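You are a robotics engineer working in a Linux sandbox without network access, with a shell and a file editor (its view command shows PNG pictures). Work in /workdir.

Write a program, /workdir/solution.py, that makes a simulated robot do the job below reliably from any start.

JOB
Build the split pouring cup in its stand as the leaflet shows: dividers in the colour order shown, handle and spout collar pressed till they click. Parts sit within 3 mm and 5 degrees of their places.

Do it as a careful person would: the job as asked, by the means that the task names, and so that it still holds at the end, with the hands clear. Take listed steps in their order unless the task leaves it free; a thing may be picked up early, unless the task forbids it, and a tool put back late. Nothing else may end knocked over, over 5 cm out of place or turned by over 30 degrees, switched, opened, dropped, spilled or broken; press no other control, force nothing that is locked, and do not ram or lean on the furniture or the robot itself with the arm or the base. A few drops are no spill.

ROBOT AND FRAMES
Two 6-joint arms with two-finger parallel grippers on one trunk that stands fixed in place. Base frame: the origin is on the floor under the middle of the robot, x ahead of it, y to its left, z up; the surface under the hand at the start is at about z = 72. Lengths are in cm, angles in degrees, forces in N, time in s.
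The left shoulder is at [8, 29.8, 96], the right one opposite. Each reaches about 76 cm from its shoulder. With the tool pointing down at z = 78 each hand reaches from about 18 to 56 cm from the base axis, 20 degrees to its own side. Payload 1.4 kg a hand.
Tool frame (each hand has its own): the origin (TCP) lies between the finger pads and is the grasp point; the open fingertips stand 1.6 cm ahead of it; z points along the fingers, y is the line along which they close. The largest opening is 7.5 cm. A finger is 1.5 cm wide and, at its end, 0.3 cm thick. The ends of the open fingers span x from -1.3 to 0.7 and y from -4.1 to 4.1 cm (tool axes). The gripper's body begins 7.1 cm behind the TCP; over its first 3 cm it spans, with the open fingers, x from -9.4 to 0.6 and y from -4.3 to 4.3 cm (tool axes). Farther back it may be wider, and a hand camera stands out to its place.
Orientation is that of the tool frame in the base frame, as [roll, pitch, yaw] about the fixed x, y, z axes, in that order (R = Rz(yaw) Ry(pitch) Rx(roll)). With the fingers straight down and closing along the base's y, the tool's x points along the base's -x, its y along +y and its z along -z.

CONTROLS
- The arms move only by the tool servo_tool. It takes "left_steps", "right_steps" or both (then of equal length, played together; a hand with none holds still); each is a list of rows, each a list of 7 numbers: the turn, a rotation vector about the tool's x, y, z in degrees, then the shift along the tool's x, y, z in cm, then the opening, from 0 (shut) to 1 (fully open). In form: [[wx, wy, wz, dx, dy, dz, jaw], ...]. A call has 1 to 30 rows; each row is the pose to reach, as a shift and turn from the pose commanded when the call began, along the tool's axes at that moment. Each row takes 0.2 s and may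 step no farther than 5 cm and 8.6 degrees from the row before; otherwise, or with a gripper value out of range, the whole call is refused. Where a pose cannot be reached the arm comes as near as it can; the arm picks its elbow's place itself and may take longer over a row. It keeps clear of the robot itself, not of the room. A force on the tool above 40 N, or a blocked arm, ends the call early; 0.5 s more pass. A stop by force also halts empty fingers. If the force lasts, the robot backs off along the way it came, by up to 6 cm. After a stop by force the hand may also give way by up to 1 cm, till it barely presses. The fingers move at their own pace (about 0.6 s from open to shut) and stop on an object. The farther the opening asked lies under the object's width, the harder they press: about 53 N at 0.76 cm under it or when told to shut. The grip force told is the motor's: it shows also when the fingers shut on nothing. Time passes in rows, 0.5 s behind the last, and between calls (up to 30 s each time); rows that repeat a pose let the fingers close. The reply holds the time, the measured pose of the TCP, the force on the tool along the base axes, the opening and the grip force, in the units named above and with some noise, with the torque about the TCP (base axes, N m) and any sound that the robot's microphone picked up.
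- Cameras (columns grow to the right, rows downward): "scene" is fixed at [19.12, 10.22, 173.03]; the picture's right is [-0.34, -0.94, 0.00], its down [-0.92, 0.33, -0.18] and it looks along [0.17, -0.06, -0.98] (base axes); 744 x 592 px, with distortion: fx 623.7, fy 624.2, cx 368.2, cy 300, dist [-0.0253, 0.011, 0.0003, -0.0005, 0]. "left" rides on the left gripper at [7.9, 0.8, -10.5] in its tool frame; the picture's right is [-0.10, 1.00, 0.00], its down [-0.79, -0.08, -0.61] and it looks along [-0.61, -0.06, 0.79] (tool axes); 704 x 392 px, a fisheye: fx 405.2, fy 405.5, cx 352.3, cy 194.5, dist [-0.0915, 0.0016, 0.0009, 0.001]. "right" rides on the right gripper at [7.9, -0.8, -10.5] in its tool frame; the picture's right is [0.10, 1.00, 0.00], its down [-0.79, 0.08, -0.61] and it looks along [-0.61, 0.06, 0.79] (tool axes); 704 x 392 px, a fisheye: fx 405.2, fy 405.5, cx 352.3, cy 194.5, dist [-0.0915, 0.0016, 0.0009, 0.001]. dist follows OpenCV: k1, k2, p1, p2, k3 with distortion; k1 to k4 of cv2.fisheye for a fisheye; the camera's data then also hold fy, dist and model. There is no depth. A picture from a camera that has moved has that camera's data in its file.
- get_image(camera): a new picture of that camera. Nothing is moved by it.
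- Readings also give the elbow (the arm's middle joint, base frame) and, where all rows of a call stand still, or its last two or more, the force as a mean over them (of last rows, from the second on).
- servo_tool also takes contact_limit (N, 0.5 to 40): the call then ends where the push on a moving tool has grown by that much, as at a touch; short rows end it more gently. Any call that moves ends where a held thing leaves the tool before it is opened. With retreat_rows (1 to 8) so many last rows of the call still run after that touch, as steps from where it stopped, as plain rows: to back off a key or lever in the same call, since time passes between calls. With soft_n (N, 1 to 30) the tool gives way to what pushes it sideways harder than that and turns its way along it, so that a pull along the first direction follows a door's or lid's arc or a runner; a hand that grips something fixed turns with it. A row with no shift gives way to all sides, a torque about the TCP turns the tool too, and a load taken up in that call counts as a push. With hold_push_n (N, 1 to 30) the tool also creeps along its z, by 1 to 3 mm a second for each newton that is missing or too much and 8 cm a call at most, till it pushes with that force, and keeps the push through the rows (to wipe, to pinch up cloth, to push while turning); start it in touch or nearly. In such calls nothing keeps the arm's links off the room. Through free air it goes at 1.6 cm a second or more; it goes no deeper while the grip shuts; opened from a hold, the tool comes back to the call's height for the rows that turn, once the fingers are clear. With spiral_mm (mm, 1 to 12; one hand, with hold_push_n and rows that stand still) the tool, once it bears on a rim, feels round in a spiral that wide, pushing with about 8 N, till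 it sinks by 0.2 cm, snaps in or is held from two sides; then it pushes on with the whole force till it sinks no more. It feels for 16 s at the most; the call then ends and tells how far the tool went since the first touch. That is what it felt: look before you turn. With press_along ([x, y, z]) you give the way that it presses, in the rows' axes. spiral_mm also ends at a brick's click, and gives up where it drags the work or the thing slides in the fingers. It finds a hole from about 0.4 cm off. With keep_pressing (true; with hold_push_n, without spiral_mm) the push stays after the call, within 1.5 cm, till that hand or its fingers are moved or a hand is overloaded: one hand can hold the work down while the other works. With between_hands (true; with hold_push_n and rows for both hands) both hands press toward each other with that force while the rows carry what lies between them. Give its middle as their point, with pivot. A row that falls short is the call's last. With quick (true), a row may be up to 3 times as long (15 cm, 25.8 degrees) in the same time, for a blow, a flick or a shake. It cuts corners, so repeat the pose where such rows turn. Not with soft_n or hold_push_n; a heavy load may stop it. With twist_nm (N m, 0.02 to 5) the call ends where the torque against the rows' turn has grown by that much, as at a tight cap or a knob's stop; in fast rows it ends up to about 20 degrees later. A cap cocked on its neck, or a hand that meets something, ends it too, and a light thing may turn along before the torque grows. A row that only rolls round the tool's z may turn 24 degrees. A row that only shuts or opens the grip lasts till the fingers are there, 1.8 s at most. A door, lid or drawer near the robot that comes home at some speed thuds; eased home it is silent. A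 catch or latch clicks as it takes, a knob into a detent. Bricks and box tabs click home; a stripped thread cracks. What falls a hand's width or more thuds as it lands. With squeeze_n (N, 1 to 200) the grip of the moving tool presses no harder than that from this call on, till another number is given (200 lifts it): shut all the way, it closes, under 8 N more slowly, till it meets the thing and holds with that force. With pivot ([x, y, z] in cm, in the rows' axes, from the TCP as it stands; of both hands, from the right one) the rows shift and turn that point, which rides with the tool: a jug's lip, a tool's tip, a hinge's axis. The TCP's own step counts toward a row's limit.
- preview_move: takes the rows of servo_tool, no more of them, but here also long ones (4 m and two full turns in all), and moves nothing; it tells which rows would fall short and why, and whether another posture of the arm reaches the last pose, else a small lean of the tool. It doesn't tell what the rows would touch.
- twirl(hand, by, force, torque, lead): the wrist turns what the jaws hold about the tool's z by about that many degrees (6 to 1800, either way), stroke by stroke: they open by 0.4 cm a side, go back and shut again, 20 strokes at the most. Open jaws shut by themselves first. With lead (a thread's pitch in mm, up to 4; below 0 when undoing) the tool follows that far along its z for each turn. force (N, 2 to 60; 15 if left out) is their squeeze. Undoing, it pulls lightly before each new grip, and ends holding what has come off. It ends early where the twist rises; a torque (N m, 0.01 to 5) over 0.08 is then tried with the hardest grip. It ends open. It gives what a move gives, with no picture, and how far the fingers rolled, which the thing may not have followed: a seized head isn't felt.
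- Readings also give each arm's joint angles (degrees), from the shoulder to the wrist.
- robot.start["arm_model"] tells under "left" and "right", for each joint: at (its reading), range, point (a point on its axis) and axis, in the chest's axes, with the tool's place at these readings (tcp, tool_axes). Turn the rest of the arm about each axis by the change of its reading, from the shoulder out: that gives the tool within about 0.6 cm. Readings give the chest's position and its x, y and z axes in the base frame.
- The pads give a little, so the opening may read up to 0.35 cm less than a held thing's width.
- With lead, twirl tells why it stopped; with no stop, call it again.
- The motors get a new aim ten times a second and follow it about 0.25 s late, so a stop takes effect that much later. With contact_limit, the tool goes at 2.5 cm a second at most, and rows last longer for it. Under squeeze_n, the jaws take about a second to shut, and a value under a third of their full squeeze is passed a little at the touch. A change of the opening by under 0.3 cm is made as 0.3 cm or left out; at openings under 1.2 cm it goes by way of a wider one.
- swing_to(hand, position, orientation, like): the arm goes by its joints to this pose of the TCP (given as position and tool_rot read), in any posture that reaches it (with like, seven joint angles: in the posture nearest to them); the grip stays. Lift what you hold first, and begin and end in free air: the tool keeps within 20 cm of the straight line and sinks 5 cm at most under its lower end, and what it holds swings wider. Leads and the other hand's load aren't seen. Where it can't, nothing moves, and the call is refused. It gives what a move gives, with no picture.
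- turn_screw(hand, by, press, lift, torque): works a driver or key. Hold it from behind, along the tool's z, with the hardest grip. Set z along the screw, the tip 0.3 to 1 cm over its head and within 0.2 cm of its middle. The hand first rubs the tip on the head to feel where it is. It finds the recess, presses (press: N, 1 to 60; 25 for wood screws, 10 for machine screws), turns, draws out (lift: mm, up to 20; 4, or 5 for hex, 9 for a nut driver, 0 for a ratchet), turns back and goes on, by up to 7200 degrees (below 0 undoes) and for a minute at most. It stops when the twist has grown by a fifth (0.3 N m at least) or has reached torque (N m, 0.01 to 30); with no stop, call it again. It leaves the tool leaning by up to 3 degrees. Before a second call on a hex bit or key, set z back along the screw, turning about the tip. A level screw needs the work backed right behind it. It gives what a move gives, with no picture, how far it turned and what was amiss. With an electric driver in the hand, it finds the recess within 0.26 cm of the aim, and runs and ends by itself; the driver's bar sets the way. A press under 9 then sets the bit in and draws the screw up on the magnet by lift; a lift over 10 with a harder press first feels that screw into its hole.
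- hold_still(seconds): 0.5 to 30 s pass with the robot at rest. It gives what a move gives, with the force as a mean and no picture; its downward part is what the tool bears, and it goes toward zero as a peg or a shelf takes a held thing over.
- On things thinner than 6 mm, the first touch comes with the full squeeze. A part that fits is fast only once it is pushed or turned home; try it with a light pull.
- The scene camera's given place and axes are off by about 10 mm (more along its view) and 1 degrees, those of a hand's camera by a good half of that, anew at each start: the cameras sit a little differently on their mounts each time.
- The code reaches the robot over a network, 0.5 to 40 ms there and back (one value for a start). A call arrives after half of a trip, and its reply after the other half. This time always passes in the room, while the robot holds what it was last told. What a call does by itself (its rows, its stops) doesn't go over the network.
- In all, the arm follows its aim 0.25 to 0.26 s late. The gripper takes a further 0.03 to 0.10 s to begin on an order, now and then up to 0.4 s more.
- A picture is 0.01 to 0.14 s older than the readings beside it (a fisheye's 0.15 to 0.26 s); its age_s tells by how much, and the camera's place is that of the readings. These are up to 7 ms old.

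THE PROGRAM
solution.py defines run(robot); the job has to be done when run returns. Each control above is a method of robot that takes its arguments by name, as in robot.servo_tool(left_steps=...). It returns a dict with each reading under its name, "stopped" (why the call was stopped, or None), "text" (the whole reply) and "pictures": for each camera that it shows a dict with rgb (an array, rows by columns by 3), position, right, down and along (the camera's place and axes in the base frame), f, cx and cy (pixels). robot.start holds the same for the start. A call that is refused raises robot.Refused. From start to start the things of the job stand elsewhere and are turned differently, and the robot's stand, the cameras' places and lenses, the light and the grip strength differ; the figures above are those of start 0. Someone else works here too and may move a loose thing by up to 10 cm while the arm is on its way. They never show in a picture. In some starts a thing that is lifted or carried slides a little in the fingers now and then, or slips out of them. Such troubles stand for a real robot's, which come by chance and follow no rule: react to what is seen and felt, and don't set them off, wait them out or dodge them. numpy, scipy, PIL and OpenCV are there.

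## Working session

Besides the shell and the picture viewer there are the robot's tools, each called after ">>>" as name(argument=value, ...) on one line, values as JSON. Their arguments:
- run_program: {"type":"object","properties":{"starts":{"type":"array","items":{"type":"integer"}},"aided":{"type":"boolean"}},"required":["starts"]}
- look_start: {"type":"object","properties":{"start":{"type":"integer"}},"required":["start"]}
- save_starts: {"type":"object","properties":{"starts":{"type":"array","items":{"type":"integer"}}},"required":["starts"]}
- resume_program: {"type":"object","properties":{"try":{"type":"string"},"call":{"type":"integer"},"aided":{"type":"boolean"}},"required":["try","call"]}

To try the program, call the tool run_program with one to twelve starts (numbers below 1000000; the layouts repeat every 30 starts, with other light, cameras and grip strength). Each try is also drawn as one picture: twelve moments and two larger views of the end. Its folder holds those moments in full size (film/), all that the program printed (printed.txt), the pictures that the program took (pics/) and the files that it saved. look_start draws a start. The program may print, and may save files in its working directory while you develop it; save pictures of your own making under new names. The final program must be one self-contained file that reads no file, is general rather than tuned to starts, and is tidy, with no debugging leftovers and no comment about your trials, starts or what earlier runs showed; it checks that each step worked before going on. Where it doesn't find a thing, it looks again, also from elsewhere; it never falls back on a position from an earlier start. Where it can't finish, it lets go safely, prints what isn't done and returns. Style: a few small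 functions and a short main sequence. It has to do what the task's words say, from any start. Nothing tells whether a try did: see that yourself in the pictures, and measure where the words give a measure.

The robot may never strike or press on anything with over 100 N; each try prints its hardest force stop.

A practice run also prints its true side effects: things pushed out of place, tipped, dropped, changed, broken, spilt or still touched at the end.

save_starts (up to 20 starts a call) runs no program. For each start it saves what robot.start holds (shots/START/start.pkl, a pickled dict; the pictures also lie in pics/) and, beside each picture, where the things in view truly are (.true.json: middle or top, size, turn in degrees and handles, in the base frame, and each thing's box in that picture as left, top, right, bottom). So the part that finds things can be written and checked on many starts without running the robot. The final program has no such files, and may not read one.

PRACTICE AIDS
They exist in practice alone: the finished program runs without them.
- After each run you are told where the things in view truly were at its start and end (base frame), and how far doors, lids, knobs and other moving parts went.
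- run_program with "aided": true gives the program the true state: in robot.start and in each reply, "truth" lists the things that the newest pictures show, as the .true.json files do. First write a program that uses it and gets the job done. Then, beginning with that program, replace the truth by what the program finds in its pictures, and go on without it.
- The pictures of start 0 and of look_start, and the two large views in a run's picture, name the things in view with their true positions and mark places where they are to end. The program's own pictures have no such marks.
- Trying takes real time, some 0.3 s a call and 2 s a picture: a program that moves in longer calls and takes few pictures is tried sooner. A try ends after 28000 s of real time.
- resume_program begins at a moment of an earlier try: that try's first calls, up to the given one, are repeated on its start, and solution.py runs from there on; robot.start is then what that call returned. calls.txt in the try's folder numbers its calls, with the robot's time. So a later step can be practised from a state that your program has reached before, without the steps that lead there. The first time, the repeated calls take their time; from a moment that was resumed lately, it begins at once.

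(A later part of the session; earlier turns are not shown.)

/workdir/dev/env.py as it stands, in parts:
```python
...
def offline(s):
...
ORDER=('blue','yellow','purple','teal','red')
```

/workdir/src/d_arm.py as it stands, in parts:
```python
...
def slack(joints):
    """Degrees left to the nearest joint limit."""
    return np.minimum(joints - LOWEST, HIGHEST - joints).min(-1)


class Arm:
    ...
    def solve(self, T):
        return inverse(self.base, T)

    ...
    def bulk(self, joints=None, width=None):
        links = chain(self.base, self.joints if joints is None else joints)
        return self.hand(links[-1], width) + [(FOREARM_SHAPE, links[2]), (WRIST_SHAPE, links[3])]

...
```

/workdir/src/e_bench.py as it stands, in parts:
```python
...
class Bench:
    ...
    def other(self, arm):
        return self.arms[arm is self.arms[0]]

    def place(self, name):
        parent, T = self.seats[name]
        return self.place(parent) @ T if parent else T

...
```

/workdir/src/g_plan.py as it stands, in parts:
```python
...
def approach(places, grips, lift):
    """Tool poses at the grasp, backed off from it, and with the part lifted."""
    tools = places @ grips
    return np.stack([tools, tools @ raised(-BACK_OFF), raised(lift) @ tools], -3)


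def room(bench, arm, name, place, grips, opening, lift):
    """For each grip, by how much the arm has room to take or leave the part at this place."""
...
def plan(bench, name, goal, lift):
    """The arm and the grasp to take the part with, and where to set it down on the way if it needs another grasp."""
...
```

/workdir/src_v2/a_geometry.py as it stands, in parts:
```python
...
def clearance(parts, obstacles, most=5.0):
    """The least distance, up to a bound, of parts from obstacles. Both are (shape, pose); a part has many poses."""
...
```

```bash
cd /workdir; cat src/g_plan.py src/h_handle.py; cat dev/sim.py dev/env.py
```

```text
# ---------------------------------------------------------------- grasps

class Grasp:
    """A grasp on a top edge: the tool's pose on the part, and its pose before the closing fingers swing the part in line."""

    def __init__(self, point, yaw, lean, depth, thickness, opening, swing=0, cost=0):
        T = turned(2, yaw) @ turned(1, 180 - lean)
        tips = apply(T, [(0.67, 0, 1.6), (-0.29, 0, 1.6)])
        T[:3, 3] = (0, 0, -depth - tips[:, 2].min()) - tips.mean(0) * (0.5, 0.5, 0)
        self.T, self.take = pose(point) @ T, pose(point, (0, 0, swing)) @ T
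        self.thickness, self.opening = thickness, min(opening + abs(swing) / 20, OPENING)
        self.cost = cost + abs(lean - 10) / 8 + abs(swing) / 3


def grasps(points, yaw, depth, thickness, opening, swings=(0,), cost=0, leans=range(-36, 77, 4)):
    return [Grasp(point, yaw + flip, lean, depth, thickness, opening, swing, cost)
            for point, flip, lean, swing in itertools.product(points, (0, 180), leans, swings)]


STEEP = range(40, 77, 5)
GRASPS = {
    'body': grasps([(x, 0, 8.5) for x in (-5.87, 5.87)], 90, 2.3, 0.25, 1.7)
    + grasps([(x, y, 8.5) for x in (-5.87, 5.87) for y in (-0.8, 0.8)], 90, 1.3, 0.25, 1.6, (0, -15, 15), 2, STEEP)
    + grasps([(x, 0, 8.5) for x in (-3, 0, 3)], 0, 1.8, 5.4, OPENING, cost=1)
    + grasps([(x, 0, 8.5) for x in (-3.5, 3.5)], 0, 1.3, 5.4, OPENING, (-15, 15), 2, STEEP),
    'collar': grasps([(x, 0.4, 2.3) for x in (-6.13, 6.13)], 90, 1.1, 0.23, 1.4)
    + grasps([(x, -2.82, 2.3) for x in (-3, 0, 3)], 0, 1.1, 0.23, 1.2, cost=1),
    'handle': grasps([(0, -1.9, 3.5)], 90, 1.3, 1.6, 2.8),
    **dict.fromkeys(TINTS, grasps([(0, 0, 9.9)], 90, 1.8, 0.3, 1.4)),
}
LIFTS = {'body': 4.5, 'collar': 4.5, 'handle': 4.5, **dict.fromkeys(TINTS, 4.5)}
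BACK_OFF = 4.0


def approach(places, grips, lift):
    """Tool poses at the grasp, backed off from it, and with the part lifted."""
    tools = places @ grips
    return np.stack([tools, tools @ raised(-BACK_OFF), raised(lift) @ tools], -3)


def room(bench, arm, name, place, grips, opening, lift):
    """For each grip, by how much the arm has room to take or leave the part at this place."""
    links = chain(arm.base, arm.solve(approach(place, grips, lift)).reshape(-1, 6))
    obstacles = bench.things(name) + FURNITURE + [(SHAPES[name], place)]
    parts = [(HAND, links[-1]), (FOREARM_SHAPE, links[2]), (WRIST_SHAPE, links[3])]
    spare = np.minimum(clearance([(fingers(opening), links[-1])], obstacles, 1.0) - 0.1, clearance(parts, obstacles, 2.0) - 0.6)
    return spare.reshape(-1, 3).min(1)


def stages(bench, name):
    """Free places on the table between the things first found on it, turned every way."""
    cells = pose([(x, y, LEVELS[name]) for x in np.arange(30, 80, 2.5) for y in np.arange(-20, 45, 2.5)])
    places = (cells[:, None] @ turned(2, np.arange(0, 360, 15))).reshape(-1, 4, 4)
    corners = apply(inv(bench.place('stand')) @ places, SHAPES[name].corners)[..., :2]
    places = places[((corners > bench.ground[0]) & (corners < bench.ground[1])).all((1, 2))]
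    return places[clearance([(SHAPES[name], places)], bench.things(name), 3.0) > 2]


def plan(bench, name, goal, lift):
    """The arm and the grasp to take the part with, and where to set it down on the way if it needs another grasp."""
    places = np.array([bench.place(name), goal, *(stages(bench, name) if name in LEVELS else [])])
    lifts = np.r_[LIFTS[name], lift, np.full(len(places) - 2, LIFTS[name])]
    choice = GRASPS[name]
    grips = [np.array([g.take for g in choice])] + [np.array([g.T for g in choice])] * len(places)
    openings = np.array([g.opening for g in choice])
    ease = np.array([[slack(arm.solve(approach(*stop))).min(1) for arm in bench.arms] for stop in zip(places, grips, lifts)])
    costs = np.where(ease > 2, (14 - ease).clip(0) / 2 + [g.cost / 2 + 5 for g in choice], np.inf)
    flat, checked = costs.reshape(len(places), -1), set()
    while True:
        togo = [np.where(np.arange(len(places)) == 1, 0, np.inf)]  # with at most 0, 1, 2, 3 more grasps
        for _ in range(3):
            togo.append(np.minimum(togo[-1], (flat + (flat + togo[-1][:, None])[1:].min(0)).min(1)))
        if togo[-1][0] == np.inf:
            raise Trouble(f'no grasp brings the {name} to its place')
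        route = [(0, None)]
        while route[-1][0] != 1:
            total = (flat[route[-1][0]] + flat + togo[-1 - len(route)][:, None])[1:]
            stop, option = np.unravel_index(total.argmin(), total.shape)
            route.append((stop + 1, option))
        unchecked = {stop for stop, _ in route} - checked
        if not unchecked:
            stop, option = route[1]
            return bench.arms[option // len(choice)], choice[option % len(choice)], places[stop] if stop > 1 else None
        checked |= unchecked
        for stop, side, opening in itertools.product(unchecked, (0, 1), set(openings)):
            some = np.flatnonzero((costs[stop, side] < np.inf) & (openings == opening))
            if len(some):
                spare = room(bench, bench.arms[side], name, places[stop], grips[stop][some], opening, lifts[stop])
                costs[stop, side, some] += np.where(spare > 0, 6 * (0.4 - spare).clip(0), np.inf)
# ---------------------------------------------------------------- handling

def root(bench, name):
    """The loose thing on the table that the part is, or sits in."""
    return 'holder' if bench.seats[name][0] == 'holder' else name


def check_place(bench, name):
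    """Looks whether the part still is where it was, and finds it anew if not."""
    name = root(bench, name)
    T = bench.place(name)
    if not any(bench.sight(bench.glance(SHAPES[name], T, (20, 45)), name, 0.5, 2) for _ in range(2)):
        find_again(bench, name)


def find_again(bench, name):
    T, shape = bench.place(name), bench.ensemble(name)
    size = shape.radius + 8
    bench.unseen = [(Shape([box(-size, size, -size, size, 0, shape.corners[:, 2].max())], step=20), T)]
    del bench.seats[name]
    find(bench, name, [bench.glance(PATCH, T) for _ in range(2)], T[:3, 3], 16)
    bench.unseen = []


def aim(bench, arm, name):
    """From just before the grasp, finds the part in the hand's own picture."""
    picture, (parent, seat) = bench.look(arm), bench.seats[name]
    if parent != 'holder':
        return bench.sight(picture, name, 0.4, 2)
    found = bench.sight(picture, parent) and bench.compare(picture, name, parent, seat, spread(0.12, (1, 1.5, 1.5)))
    if found:
        bench.put(name, seat @ moved(found[0]), parent)
    return found


def pick(bench, arm, name, grasp):
    arm.set_jaw(grasp.opening)
    bench.make_room(arm, arm.solve(approach(bench.place(name), grasp.take, LIFTS[name])))
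    bench.travel(arm, arm.solve(bench.place(name) @ grasp.take @ raised(-BACK_OFF)))
    if not aim(bench, arm, name):
        raise Trouble(f'the {name} is not where it was')
    T = bench.place(name) @ grasp.take
    arm.settle(T @ raised(-BACK_OFF), 0.15)
    arm.line(T)
    arm.settle(T, 0.2)
    arm.set_jaw(0, squeeze_n=20 if grasp.thickness > 3 else 200)
    arm.held, arm.grip = name, grasp.T
    del bench.seats[name]
    arm.line(raised(LIFTS[name]) @ arm.tool, free=False)
    bench.check_hold(arm)


def release(bench, arm, opening, T, parent=None):
    """Lets go of the part, which is taken to stay at the pose T on its parent, and backs off."""
    arm.line(arm.tool, free=False)
    arm.set_jaw(opening)
    bench.put(arm.held, T, parent)
    arm.held = None
    arm.line(arm.tool @ raised(-BACK_OFF), free=False)


def set_down(bench, arm, place, opening):
    """Stands the held part on the table."""
    bench.make_room(arm, arm.solve(approach(place, arm.grip, LIFTS[arm.held])))
    bench.travel(arm, arm.solve(raised(LIFTS[arm.held]) @ place @ arm.grip))
    bench.check_hold(arm)
    arm.settle(raised(1.2) @ place @ arm.grip, 0.2)
    arm.line(raised(-0.7) @ place @ arm.grip, 0.6, free=False)
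    T = arm.tool @ inv(arm.grip)
    release(bench, arm, opening, pose((*T[:2, 3], place[2, 3]), (0, 0, yaw_of(T))))


def miss(bench, arm, target, seat):
    """The twist by which the held part is off its seat."""
    return twist_of(inv(bench.place(target) @ seat) @ arm.tool @ inv(arm.grip))


def hook(arm, home):
    """Offsets from the collar's seat that hang one corner over the rim, draw it against the walls and level it."""
    def offsets(corner):
        tilt = np.array((-6.5 * corner[1], 3 * corner[0], 0))
        return np.array([pose(corner * (6 + out, 2.7 + out, 0) + (0, 0, height), share * tilt) @ pose(-corner * (6, 2.7, 0))
                         for out, height, share in ((0.55, 1.3, 1), (0.55, 0.35, 1), (-0.3, 0.35, 1), (-0.3, 0.25, 0.5),
                                                    (-0.25, 0.2, 0), (0, -0.3, 0))])

    ways = [offsets(np.array((-1 if arm.grip[0, 3] > 0 else 1, side, 0))) for side in (-1, 1)]
    return max(ways, key=lambda way: min(slack(arm.solve(home @ way @ arm.grip)).min(), 4))


def insert(bench, arm, target, seat):
    """Lines the held part up over its seat, as the other hand sees it, and lowers it in."""
    def goal(height, back=0.0):
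        return bench.place(target) @ pose((0, -back * (arm.held in ('body', 'handle')), 0)) @ raised(height) @ seat @ arm.grip

    entry = ENTRIES[arm.held]
    bench.make_room(arm, arm.solve(goal(np.array([0, entry / 2, entry]))))
    bench.travel(arm, arm.solve(goal(entry + 3.5, 1.2)))
    for _ in range(4):
        arm.settle(goal(entry + 0.8 + (arm.held == 'collar'), 1.2), 0.2, inv(arm.grip)[:3, 3])
        bench.check_hold(arm)
        busy = arm.bulk(arm.solve(goal(0)))
        bench.observe(arm, target, busy, 2)
        print('  seen', miss(bench, arm, target, seat))
        if arm.held == 'collar':
            way = hook(arm, bench.place(target) @ seat)
        else:
            arm.settle(goal(entry + 0.5, 0.24), 0.07, inv(arm.grip)[:3, 3])
            bench.observe(arm, target, busy, 0)
            print('  seen', miss(bench, arm, target, seat))
            way = raised(np.array((entry + 0.3, entry - 0.4, entry - 1.2, -0.3)))
        home = bench.place(target) @ seat
        arm.settle(home @ way[0] @ arm.grip, 0.07, inv(arm.grip)[:3, 3])
        for offset in way[1:]:
            arm.coax(home @ offset @ arm.grip, inv(arm.grip)[:3, 3])
            print('  down', twist_of(offset), miss(bench, arm, target, seat))
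            if miss(bench, arm, target, seat)[2] > max(offset[2, 3], 0) + 0.8:
                break
        if miss(bench, arm, target, seat)[2] < 0.45:
            return
        arm.line(goal(entry + 0.8), free=False)
    raise Trouble(f'the {arm.held} does not go into the {target}')


def press(arm, T, way, point):
    """Presses harder and harder, about the tool pose T, until something clicks."""
    joints = arm.solve(T)
    newton = arm.bearing(joints, way, point)
    for force in range(4, 33, 4):
        stopped = arm.follow(np.array([joints] * 3), free=False, extra=force * newton)
        clicked = 'snap' in arm.text
        print('  press', force, twist_of(inv(T) @ arm.tool), clicked)
        if clicked or stopped:
            break
    for share in (0.6, 0.3, 0):
        arm.follow(joints[None], free=False, extra=share * force * newton * (not stopped))
    return clicked


def assemble(bench, arm, grasp, target, seat):
    name = arm.held
    insert(bench, arm, target, seat)
    place, clicked = bench.place(target), True
    if name in ('handle', 'collar'):
        way, point = ((0, 0.15, -1), (0, 0, 0.8)) if name == 'handle' else ((0, 0, -1), arm.grip[:3, 3] * (0.9, 0.9, 1))
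        clicked = press(arm, place @ seat @ arm.grip, place[:3, :3] @ way, apply(place @ seat, point))
    release(bench, arm, grasp.opening, seat, target)
    found = bench.measure(bench.other(arm), name, target, seat, spread(0.3, 2), 1)
    print('  result', name, clicked, twist_of(inv(seat) @ found))


def install(bench, name, target, seat):
    """Brings a part to its seat, by way of the table if it needs another grasp."""
    for _ in range(8):
        check_place(bench, name)
        arm, grasp, stage = plan(bench, name, bench.place(target) @ seat, ENTRIES[name] + 3.5)
        print('plan', name, arm.side, twist_of(grasp.take), stage is not None and twist_of(stage))
        try:
            pick(bench, arm, name, grasp)
        except Trouble as trouble:
            print(trouble)
            if arm.held:
                raise
            continue
        if stage is None:
            return assemble(bench, arm, grasp, target, seat)
        set_down(bench, arm, stage, grasp.opening)
    raise Trouble(f'the {name} could not be brought to its place')


def run(robot):
    bench = Bench(robot)
    order = survey(bench)
    install(bench, 'body', 'stand', BODY_SEAT)
    for colour, groove in zip(order, GROOVES):
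        install(bench, colour, 'body', groove)
    install(bench, 'handle', 'body', HANDLE_SEAT)
    install(bench, 'collar', 'body', COLLAR_SEAT)
    for arm in bench.arms:
        bench.travel(arm, REST)
exec(open('/workdir/dev/env.py').read())
LOG=[]; VERB=[1]; NAMES={id(v):k for k,v in SHAPES.items()}; PICS=[]; QUIET=[0]
_locate=locate
def locate(shape,views,guess,cov,tries=4):
    f=_locate(shape,views,guess,cov,tries); n=NAMES.get(id(shape))
    if n and not QUIET[0]:
        for p,tc,bl in views:
            k=len(LOG); LOG.append(dict(name=n,data=p.data,T=tc@f.T,guess=tc@guess,cov=cov,own=[(s.solids,T) for s,T in p.blockers],bl=[(s.solids,T) for s,T in bl if s is not shape],score=f.score,nv=len(views)))
            old=p.blockers; p.blockers=old+list(bl); cv2.imwrite('f%03d_%s.jpg'%(k,n),overlay(p,[(shape,tc@f.T)],text='%d %.2f'%(f.support,f.score),m=25)); p.blockers=old
        if VERB[0]: print('   f%03d <%d> %s %s %d %.2f'%(k,CALLS[0],p.arm.side[0],n,f.support,f.score),twist_of(inv(guess)@f.T))
    return f
_find=find
def find(b,n,*a,**k):
    QUIET[0]+=1
    try: r=_find(b,n,*a,**k); print('found',n,twist_of(b.place(n))); return r
    finally: QUIET[0]-=1
_init=Picture.__init__
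def _pinit(self,data,arm): _init(self,data,arm); self.data={k:v for k,v in data.items()}
Picture.__init__=_pinit
CALLS=[0]; TRUTH={}
class Spy:
    def __init__(self,r): self.r=r; self.start=r.start
    def __getattr__(self,n):
        f=getattr(self.r,n)
        if not callable(f) or n=='Refused': return f
        def g(**kw):
            rep=f(**kw); CALLS[0]+=1
            for t in rep.get('truth') or []: TRUTH[t['name']]=t
            txt=rep.get('text','')
            for l in txt.split('\n'):
                if not l.startswith(('t:','left_','right_','chest','truth','left joints','right joints')) and l.strip() and n!='get_image': print('   <%d>'%CALLS[0],l[:300])
            return rep
        return g
def save(b,tag):
    st=dict(seats=b.seats,calls=CALLS[0],hist=[(n,[(b.arms.index(a),r,s) for a,r,s in t]) for n,t in b.history],
        arms=[{k:v for k,v in a.__dict__.items() if k not in('robot','picture')}|{'pic':a.picture.data} for a in b.arms],
        shapes={k:[(s.solids,T) for s,T in getattr(b,k)] for k in ('furniture','unseen')},
        extra={k:v for k,v in b.__dict__.items() if k not in('arms','seats','history','tracks','robot','furniture','unseen')})
    pickle.dump(st,open('ck_%s.pkl'%tag,'wb')); print('== checkpoint',tag,'call',CALLS[0],'%.0f s'%(time.time()-T0))
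T0=time.time()
def restore(robot,f):
    st=pickle.load(open(f,'rb')); b=Bench.__new__(Bench); b.arms=[]; CALLS[0]=st['calls']
    for d in st['arms']:
        a=Arm.__new__(Arm); a.__dict__.update(d); a.robot=robot; a.picture=Picture(d['pic'],a); a.picture.blockers=[(fingers(round(a.width,1)),inv(a.mount)),(PALM,inv(a.mount))]; b.arms.append(a)
    for k,v in st['shapes'].items(): setattr(b,k,[(Shape(s,step=5 if np.ptp(s[0],axis=0).max()<100 else 400),T) for s,T in v])
    b.__dict__.update(st['extra']); b.seats=st['seats']; b.history=[(n,[(b.arms[a],r,s) for a,r,s in t]) for n,t in st['hist']]; b.tracks={n:[] for n in b.seats}|{n:t for n,t in b.history if n in b.seats and not b.seats[n][0]}; return b
def dump(): pickle.dump(LOG,open('log.pkl','wb'))
_install=install
def install(b,name,*a):
    save(b,name); return _install(b,name,*a)
_run=run
def run(robot):
    try: _run(Spy(robot))
    finally: dump(); print('total %.0f s, %d calls'%(time.time()-T0,CALLS[0]))
_assemble=assemble
def assemble(b,arm,g,*a):
    b.last=(b.arms.index(arm),GRASPS[arm.held].index(g)); save(b,arm.held+'_picked'); return _assemble(b,arm,g,*a)
def resume(f,body):
    def run(robot):
        try: body(restore(Spy(robot),'/workdir/runs/'+f))
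        finally: dump(); print('total %.0f s, %d calls'%(time.time()-T0,CALLS[0]))
    return run
import sys,glob,pickle,json,time,os
for _f in sorted(glob.glob('/workdir/src/*.py')): exec(compile(open(_f).read(),_f,'exec'))
np.set_printoptions(precision=2,suppress=True,linewidth=170)
def load(s): return pickle.load(open(f'/workdir/shots/{s}/start.pkl','rb'))
def true(s):
    t={}
    for c in ['scene','left','right']:
        for th in json.load(open(f'/workdir/shots/{s}/pics/000_{c}.true.json'))['things']: t[th['name']]=th
    return t
def truthT(th): return pose(th['centre'],[0,0,th['yaw']])
def zoom(p,bx,k,gam=1):
    x0,y0,x1,y1=bx; M=np.array([[k,0,-k*x0],[0,k,-k*y0]],float)
    im=cv2.warpAffine(np.uint8(p.rgb[...,::-1]),M,(int((x1-x0)*k),int((y1-y0)*k)),flags=cv2.INTER_CUBIC)
    return np.ascontiguousarray((255*(im/255.)**gam).astype(np.uint8))
def overlay(p,items,size=(630,480),bx=None,gam=.7,dots=True,text=None,grid=False,m=12):
    if bx is None:
        uv=np.vstack([p.project(apply(T,sh.points)) for sh,T in items]); bx=np.r_[np.clip(uv.min(0)-m,0,p.size-30),np.clip(uv.max(0)+m,30,p.size)]
    bx=np.array(bx,float); k=min(size[0]/(bx[2]-bx[0]),size[1]/(bx[3]-bx[1])); im=zoom(p,bx,k,gam)
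    for j,(sh,T) in enumerate(items):
        i=p.visible(sh,T,items[:j]+items[j+1:])
        if len(i)<1 or not dots: continue
        uv,n=p.outline(sh,T,i); off,w=p.edges(uv,n,2,p.likeness(sh.tint),p.sides(sh,T,i)); g=(w*np.exp(-.5*(off/.8)**2)).max(1)
        for a,nn,ww in zip(uv,n,g):
            a=(a-bx[:2])*k; tt=nn[::-1]*[1,-1]; col=(0,255,0) if ww>.25 else (0,0,255)
            cv2.line(im,tuple(np.round((a-tt*2)*16).astype(int)),tuple(np.round((a+tt*2)*16).astype(int)),col,1,cv2.LINE_AA,4)
    if grid:
        for x in range(int(bx[0]//20+1)*20,int(bx[2]),20): cv2.line(im,(int((x-bx[0])*k),0),(int((x-bx[0])*k),6),(0,255,255),1); cv2.putText(im,str(x),(int((x-bx[0])*k)-12,18),0,.4,(0,255,255),1)
        for y in range(int(bx[1]//20+1)*20,int(bx[3]),20): cv2.line(im,(0,int((y-bx[1])*k)),(6,int((y-bx[1])*k)),(0,255,255),1); cv2.putText(im,str(y),(8,int((y-bx[1])*k)+4),0,.4,(0,255,255),1)
    if text: cv2.putText(im,text,(3,im.shape[0]-5),0,.5,(0,255,255),1)
    return im
def tile(ims,out='/workdir/v/a.png',cols=3):
    h=max(i.shape[0] for i in ims);w=max(i.shape[1] for i in ims)
    ims=[cv2.copyMakeBorder(i,0,h-i.shape[0]+2,0,w-i.shape[1]+2,0) for i in ims]
    while len(ims)%cols: ims.append(ims[0]*0)
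    cv2.imwrite(out,np.vstack([np.hstack(ims[i:i+cols]) for i in range(0,len(ims),cols)]))
def bundle(make,par,free,views,tint=None,reaches=(6,5,4,3,3,2,2),sd=.25,step=.3,verbose=True,pcov=None):
    """views: list of [picture,T] or [picture,T,blockers]; fits the free dimensions and every pose"""
    par=dict(par)
    for R in reaches:
        sh=Shape(make(**par),tint,step); dP=[]
        def attach(sh):
            S=sh.solids; out=[]
            A=np.array([s[a] for s in S for a in range(len(s)) for b in range(a)]);B=np.array([s[b] for s in S for a in range(len(s)) for b in range(a)])
            L=norm(B-A,axis=1)+1e-9; D=(B-A)/L[:,None]; t=((sh.points[:,None]-A)*D).sum(2); d=norm(sh.points[:,None]-A-t[...,None]*D,axis=2)+(t<0)+(t>L)+(1-abs(sh.ways@D.T))
            j=d.argmin(1); return j,(t[np.arange(len(j)),j]/L[j])[:,None]
        j,t=attach(sh)
        for f in free:
            S=make(**{**par,f:par[f]+.01}); A=np.array([s[a] for s in S for a in range(len(s)) for b in range(a)]);B=np.array([s[b] for s in S for a in range(len(s)) for b in range(a)])
            dP.append(A[j]+(B[j]-A[j])*t-sh.points)
        nv=len(views); rows=[];O=[];W=[]
        for k,v in enumerate(views):
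            p,T=v[:2]; bl=v[2] if len(v)>2 else (); i=p.visible(sh,T,bl); uv,n=p.outline(sh,T,i); Jp,off,w=linearise(p,sh,T,bl,R)
            Jm=np.zeros((len(Jp),len(free)+6*nv)); Jm[:,len(free)+6*k:][:,:6]=Jp
            if len(i)>=4:
                for a,d in enumerate(dP): Jm[:,a]=((p.project(apply(T,sh.points[i]+d[i]))-uv)*n).sum(1)/.01
            rows.append(Jm);O.append(off);W.append(w)
        Jm=np.vstack(rows);off=np.vstack(O);w=np.vstack(W); x=np.zeros(Jm.shape[1]); P=np.diag([1/sd**2]*len(free)+[3,3,3,.5,.5,.5]*nv)
        b0=np.zeros(len(x))
        for k,(m,c) in (pcov or {}).items():
            o=len(free)+6*k; P[o:o+6,o:o+6]=inv(c); b0[o:o+6]=inv(c)@twist_of(inv(views[k][1])@m)
        for wd in np.array([.5,.45,.4,.35,.3,.3,.3,.3])*R+.1:
            pull=w*np.exp(-.5*((off-(Jm@x)[:,None])/wd)**2); sh_=pull/(pull.sum(1,keepdims=True)+.3)/wd**2
            H=Jm.T@(Jm*sh_.sum(1)[:,None])+P; x=np.linalg.solve(H,Jm.T@(sh_*off).sum(1)+b0)
        for a,f in enumerate(free): par[f]+=x[a]
        for k,v in enumerate(views): v[1]=v[1]@moved(x[len(free)+6*k:][:6])
    s=np.sqrt(np.diag(inv(H)))
    if verbose: print(' '.join('%s=%.2f(%.2f)'%(f,par[f],s[j]) for j,f in enumerate(free)),'score',pull.max(1).mean().round(3))
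    return par
OFF={'body':('split cup body',[0,.65,-4.25]),'collar':('spout collar',[0,-1.6,-1.4]),'stand':('cup stand',[0,0,-1.9]),'holder':('divider holder',[0,0,-4.1]),'leaflet':('split cup leaflet',[0,-9.6,-13.3])}
def offline(s):
    t=true(s); b=Bench.__new__(Bench); b.arms=[]; b.seats={};b.tracks={};b.history=[];b.furniture=list(FURNITURE);b.unseen=[];b.random=np.random.default_rng(0)
    for side in ('left','right'):
        a=Arm.__new__(Arm); a.side=side; a.base=np.array([6,30 if side=='left' else -30,96]); a.offsets=np.zeros(6); a.held=None; a.width=1.; a.reading=REST*1.; a.mount=MOUNTS[side]; b.arms.append(a)
        a.picture=Picture(load(s)['pictures'][side],a); a.picture.blockers=[(fingers(1.),inv(a.mount)),(PALM,inv(a.mount))]
    for n,(k,o) in OFF.items():
        if k in t: b.put(n,truthT(t[k])@pose(o))
    if 'stand' not in b.seats: b.put('stand',pose((65.5,12,72.2),(0,0,-90)))
    if 'leaflet' not in b.seats: b.put('leaflet',b.place('stand')@pose((0,9,0)))
    for c,T in zip(('teal','blue','red','yellow','purple','handle'),SLOTS+[POST]): b.put(c,T,'holder')
    mark_out(b); return b
ORDER=('blue','yellow','purple','teal','red')
```

```bash
cd /workdir; cat > dev/t_two.py <<'E'
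exec(open('/workdir/dev/env.py').read())
for s in range(30):
    b=offline(s); b.put('body',BODY_SEAT,'stand')
    for c,g in zip(ORDER,GROOVES): b.put(c,g,'body')
    b.put('handle',HANDLE_SEAT,'body')
    goal=b.place('body')@COLLAR_SEAT
    seq=[]
    try:
        for _ in range(4):
            arm,g,stage=plan(b,'collar',goal,ENTRIES['collar']+3.5); seq.append((arm.side[0],g.T[:2,3].round(1).tolist()))
            if stage is None: break
            b.put('collar',stage)
    except Trouble as e: print(s,e); continue
    arm.reading=arm.solve(goal@g.T); o=b.other(arm); b.put('collar',COLLAR_SEAT,'body')
    ch=[h for h in GRASPS['collar'] if h.T[0,3]*g.T[0,3]<-25]; out=''
    if ch:
        G=np.array([h.T for h in ch]); q=o.solve(approach(goal,G,0)); sl=slack(q).min(1)
        cl=clearance(o.bulk(q.reshape(-1,6),1.4),arm.bulk()).reshape(-1,3).min(1); rm=room(b,o,'collar',goal,G,1.4,0)
        ok=(sl>2)&(cl>.6)&(rm>0); out=(ok.sum(),sl.max().round(),cl[ok].max().round(1) if ok.any() else None)
    print(s,seq,out,flush=True)
E
OMP_NUM_THREADS=1 python3 dev/t_two.py
```

```text
0 [('l', [6.1, 0.5]), ('l', [6.1, 0.2])] (np.int64(0), np.float64(-16.0), None)
1 [('l', [6.1, 0.2])] (np.int64(0), np.float64(-64.0), None)
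2 [('l', [-6.1, 0.0])] (np.int64(0), np.float64(-29.0), None)
3 [('l', [-6.1, 0.5]), ('l', [-6.1, 0.1])] (np.int64(3), np.float64(26.0), np.float64(1.3))
4 [('l', [6.1, 0.5]), ('l', [6.1, 0.1])] (np.int64(0), np.float64(-61.0), None)
5 [('l', [-6.1, -0.1])] (np.int64(6), np.float64(34.0), np.float64(2.6))
6 [('l', [-6.1, 0.6]), ('l', [-3.2, -2.8]), ('l', [6.1, 0.0])] (np.int64(0), np.float64(-88.0), None)
7 [('l', [6.1, 0.1])] (np.int64(0), np.float64(-36.0), None)
8 [('l', [-6.1, 0.1])] (np.int64(3), np.float64(26.0), np.float64(1.3))
9 [('l', [6.1, 0.7]), ('l', [3.1, -2.8]), ('l', [6.1, -0.1])] (np.int64(0), np.float64(-31.0), None)
10 [('l', [-6.1, 0.4]), ('l', [-6.1, -0.0])] (np.int64(4), np.float64(30.0), np.float64(1.4))
11 no grasp brings the collar to its place
12 [('l', [-6.1, -0.0])] (np.int64(2), np.float64(25.0), np.float64(1.4))
13 [('l', [6.1, 0.1])] (np.int64(0), np.float64(-36.0), None)
14 [('l', [6.1, 0.1])] (np.int64(0), np.float64(-36.0), None)
15 [('l', [6.1, 0.2])] (np.int64(0), np.float64(-39.0), None)
16 [('l', [-6.1, 0.6]), ('l', [-6.1, 0.1])] (np.int64(0), np.float64(1.0), None)
17 [('l', [-6.1, 0.3]), ('l', [6.1, 0.0])] (np.int64(0), np.float64(-88.0), None)
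18 [('l', [6.1, 0.1])] (np.int64(0), np.float64(-36.0), None)
19 [('l', [-6.1, 0.6]), ('l', [-6.1, 0.1])] (np.int64(0), np.float64(1.0), None)
20 [('l', [6.1, 0.4]), ('l', [6.1, 0.1])] (np.int64(0), np.float64(-61.0), None)
21 [('l', [6.1, 0.5]), ('l', [6.1, -0.1])] (np.int64(0), np.float64(9.0), None)
22 [('l', [6.1, 0.4]), ('l', [6.1, -0.1])] (np.int64(0), np.float64(-31.0), None)
23 [('l', [0.5, -2.8])] 
24 [('l', [6.1, 0.4]), ('l', [6.1, 0.1])] (np.int64(0), np.float64(-61.0), None)
25 [('l', [6.1, 0.2])] (np.int64(0), np.float64(-39.0), None)
26 [('l', [-6.1, 0.4]), ('l', [6.1, 0.2])] (np.int64(0), np.float64(-39.0), None)
27 [('l', [6.1, 0.5]), ('l', [6.1, 0.1])] (np.int64(0), np.float64(-36.0), None)
28 [('l', [-3.3, -2.8]), ('l', [-6.1, -0.1])] (np.int64(2), np.float64(23.0), np.float64(1.5))
29 [('l', [6.1, 0.1])] (np.int64(0), np.float64(-36.0), None)
```

```bash
cd /workdir; ls runs | tail -30 | tr '\n' ' '; grep -h "^   <" runs/*/printed.txt | sed 's/<[0-9]*>//; s/[0-9.-]\+/N/g' | sort | uniq -c | sort -rn | head -20; cat dev/tab.py; OMP_NUM_THREADS=1 python3 dev/tab.py
```

```text
004_start3 005_start3 006_start26 007_start26 008_start26 009_start1 010_start25 011_start25 012_start25 013_start25 014_start25 015_start25 016_start25 017_start25 018_start25 019_start25 020_start25 021_start12 021_start17 021_start23 021_start37 021_start40 021_start58 022_start25 022_start3 023_start25 023_start3 024_start3 025_start3 026_start3      19     stops so far: N, the hardest at N N
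     16     left joints allow a turn about the tool's z of: [N, N]
     13     stopped in row N (left hand): the force on the tool passed its limit at N N (the readings are from after the stop); the commanded pose is now the measured one
      8     right joints allow a turn about the tool's z of: [N, N]
      5     heard: snap
      4     left hand out of reach, approached as far as the arm can: row N (row N: the arm would meet the other arm; short by N cm and N degrees)
import pickle, numpy as np, json
def load(s): return pickle.load(open(f'/workdir/shots/{s}/start.pkl','rb'))
for s in range(30):
    t={}
    for c in ['scene','left','right']:
        for th in json.load(open(f'shots/{s}/pics/000_{c}.true.json'))['things']: t[th['name']]=th
    st=load(s)
    def f(n):
        if n not in t: return '      -        '
        th=t[n]; return '%5.1f %5.1f %4d'%(th['centre'][0],th['centre'][1],th['yaw'])
    print('%2d'%s,'| stand',f('cup stand'),'| body',f('split cup body'),'| col',f('spout collar'),'| hold',f('divider holder'),'| leaf',f('split cup leaflet'),'| cam',np.round(st['pictures']['scene']['position']), t['split cup body']['foot_top_z'][0] if 'split cup body' in t else None, [n for n in t if not any(k in n for k in ['divider','cup','collar','t-shirt'])])
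 0 | stand  45.6  -4.6 -135 | body  63.4  10.3   25 | col  56.5  25.5  103 | hold  38.4  14.5 -135 | leaf  58.9 -21.1 -130 | cam [ 19.  10. 173.] 72.0 []
 1 | stand  52.7   2.5 -135 | body  65.9  11.9  -25 | col  60.7  31.1 -108 | hold  41.0  13.9 -138 | leaf       -         | cam [ 58.  77. 140.] 72.0 []
 2 | stand  56.2   6.0 -135 | body  69.0  17.6 -135 | col  58.0  27.9  -18 | hold  40.2  12.3 -134 | leaf       -         | cam [ 89. 109. 155.] 72.0 []
 3 | stand  49.1  -8.1 -135 | body  64.2   9.3 -125 | col  56.3  19.7   60 | hold  41.1   2.9 -134 | leaf  60.3 -24.6 -133 | cam [ 57.  70. 141.] 72.0 []
 4 | stand  56.2  -1.1 -135 | body  70.9  18.4   63 | col  56.6  24.1   84 | hold  45.9   4.3 -143 | leaf       -         | cam [ 71.  73. 138.] 72.0 []
 5 | stand  49.1 -15.2 -135 | body  62.8   1.1 -153 | col  61.1  17.8 -114 | hold  41.3   1.7 -141 | leaf  66.0 -26.8 -142 | cam [-19.  12. 135.] 72.0 []
 6 | stand  59.8   2.5 -135 | body  74.5  16.2 -129 | col  62.8  23.4   71 | hold  48.5   6.5 -133 | leaf  74.6 -10.5 -136 | cam [ 83.  97. 155.] 72.0 []
 7 | stand  52.7  -4.6 -135 | body  69.6   8.0 -131 | col  56.6  20.5  -71 | hold  36.2   4.6 -144 | leaf  73.8 -14.4 -135 | cam [ 80.  64. 139.] 72.0 []
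 8 | stand  49.1  -8.1 -135 | body  63.0   8.5  -44 | col  55.2  21.2 -140 | hold  39.9   3.4 -159 | leaf       -         | cam [ 27.  29. 203.] 72.0 []
 9 | stand  56.2  -8.1 -135 | body  72.9   5.4 -130 | col  66.1  18.9  103 | hold  45.9   5.1 -124 | leaf       -         | cam [ 68.  71. 136.] 72.0 []
10 | stand  65.5   9.0  -90 | body  63.8  32.1   30 | col  48.0  39.3   92 | hold  47.1   1.0  -90 | leaf       -         | cam [ 33. -33. 155.] 72.0 []
11 | stand  63.3  -8.1 -135 | body  74.2   0.7  -61 | col  75.9  19.7   82 | hold  43.3  -2.4 -126 | leaf       -         | cam [ 81.  61. 146.] 72.0 []
12 | stand       -         | body  68.2  41.1   40 | col  48.6  34.6 -103 | hold  47.3  11.0  -84 | leaf       -         | cam [ 29. -42. 134.] 72.0 []
13 | stand  52.7  -4.6 -135 | body  69.9   9.5 -136 | col  57.3  17.2  -89 | hold  41.8   1.4 -139 | leaf       -         | cam [ 69.  59. 146.] 72.0 []
14 | stand  52.7  -4.6 -135 | body  67.3  11.8 -136 | col  59.4  22.2 -156 | hold  38.9   2.3 -147 | leaf  71.0 -11.8 -135 | cam [ 86.  65. 127.] 72.0 []
15 | stand  49.1  -1.0 -135 | body  66.9  16.9   52 | col  57.8  27.7 -119 | hold  39.6   9.8 -126 | leaf       -         | cam [ 90.  94. 159.] 72.0 []
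16 | stand  52.7   2.5 -135 | body  69.8  14.9   21 | col  63.5  31.6   75 | hold  40.5  10.7 -142 | leaf       -         | cam [ 83.  68. 139.] 72.0 []
17 | stand  59.7   2.5 -135 | body  77.9  18.5 -138 | col  63.7  23.9  -47 | hold  41.9  10.7 -141 | leaf       -         | cam [ 58.  64. 159.] 72.0 []
18 | stand  52.7  -4.6 -135 | body  61.6  10.3  -23 | col  56.8  26.3 -128 | hold  38.6   2.1 -151 | leaf  63.6 -18.8 -134 | cam [ 70.  81. 123.] 72.0 []
19 | stand  52.7   2.5 -135 | body  63.5  13.4   48 | col  62.8  37.4   64 | hold  40.8   7.4 -129 | leaf  66.9 -11.4 -131 | cam [ 77.  75. 139.] 72.0 []
20 | stand  56.2  -1.1 -135 | body  70.6  16.6   31 | col  60.3  27.0  154 | hold  46.4   8.3 -138 | leaf       -         | cam [ 65.  64. 152.] 72.0 []
21 | stand  52.7 -11.7 -135 | body  64.5   1.3  122 | col  60.6  23.6  108 | hold  42.8   2.9 -135 | leaf       -         | cam [ 78.  65. 140.] 72.0 []
22 | stand  56.2  -8.1 -135 | body  68.9   5.5   20 | col  57.5  15.1  121 | hold  41.3   2.2 -124 | leaf       -         | cam [-18.  -7. 133.] 72.0 []
23 | stand  56.2   6.0 -135 | body  79.6  25.3  -40 | col  60.2  29.6  122 | hold  37.3  12.9 -126 | leaf       -         | cam [ 77. 106. 168.] 72.0 []
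24 | stand  56.2  -1.0 -135 | body  75.0  18.0  -27 | col  54.6  25.8   94 | hold  39.2   6.8 -139 | leaf       -         | cam [ 72.  91. 174.] 72.0 []
25 | stand  49.1  -1.0 -135 | body  62.3  11.1  -75 | col  55.1  26.3  -56 | hold  37.6   7.5 -116 | leaf       -         | cam [ 68.  66. 145.] 72.0 []
26 | stand  49.1  -1.0 -135 | body  62.0  10.5  -80 | col  55.0  25.3   33 | hold  33.2   8.5 -144 | leaf  59.3 -18.1 -134 | cam [ 55.  86. 131.] 72.0 []
27 | stand  52.7  -4.6 -135 | body  69.6   8.2  110 | col  55.8  19.2   85 | hold  38.3   4.5 -143 | leaf       -         | cam [ 43.  77. 134.] 72.0 []
28 | stand  56.2  -8.1 -135 | body  68.5   2.3   40 | col  64.5  16.6    5 | hold  46.1  -1.2 -128 | leaf  70.3 -20.1 -135 | cam [ 68.  67. 135.] 72.0 []
29 | stand  52.7  -4.6 -135 | body  69.7  12.8   86 | col  57.1  20.9 -128 | hold  43.0   2.5 -131 | leaf       -         | cam [ 72.  98. 154.] 72.0 []
```

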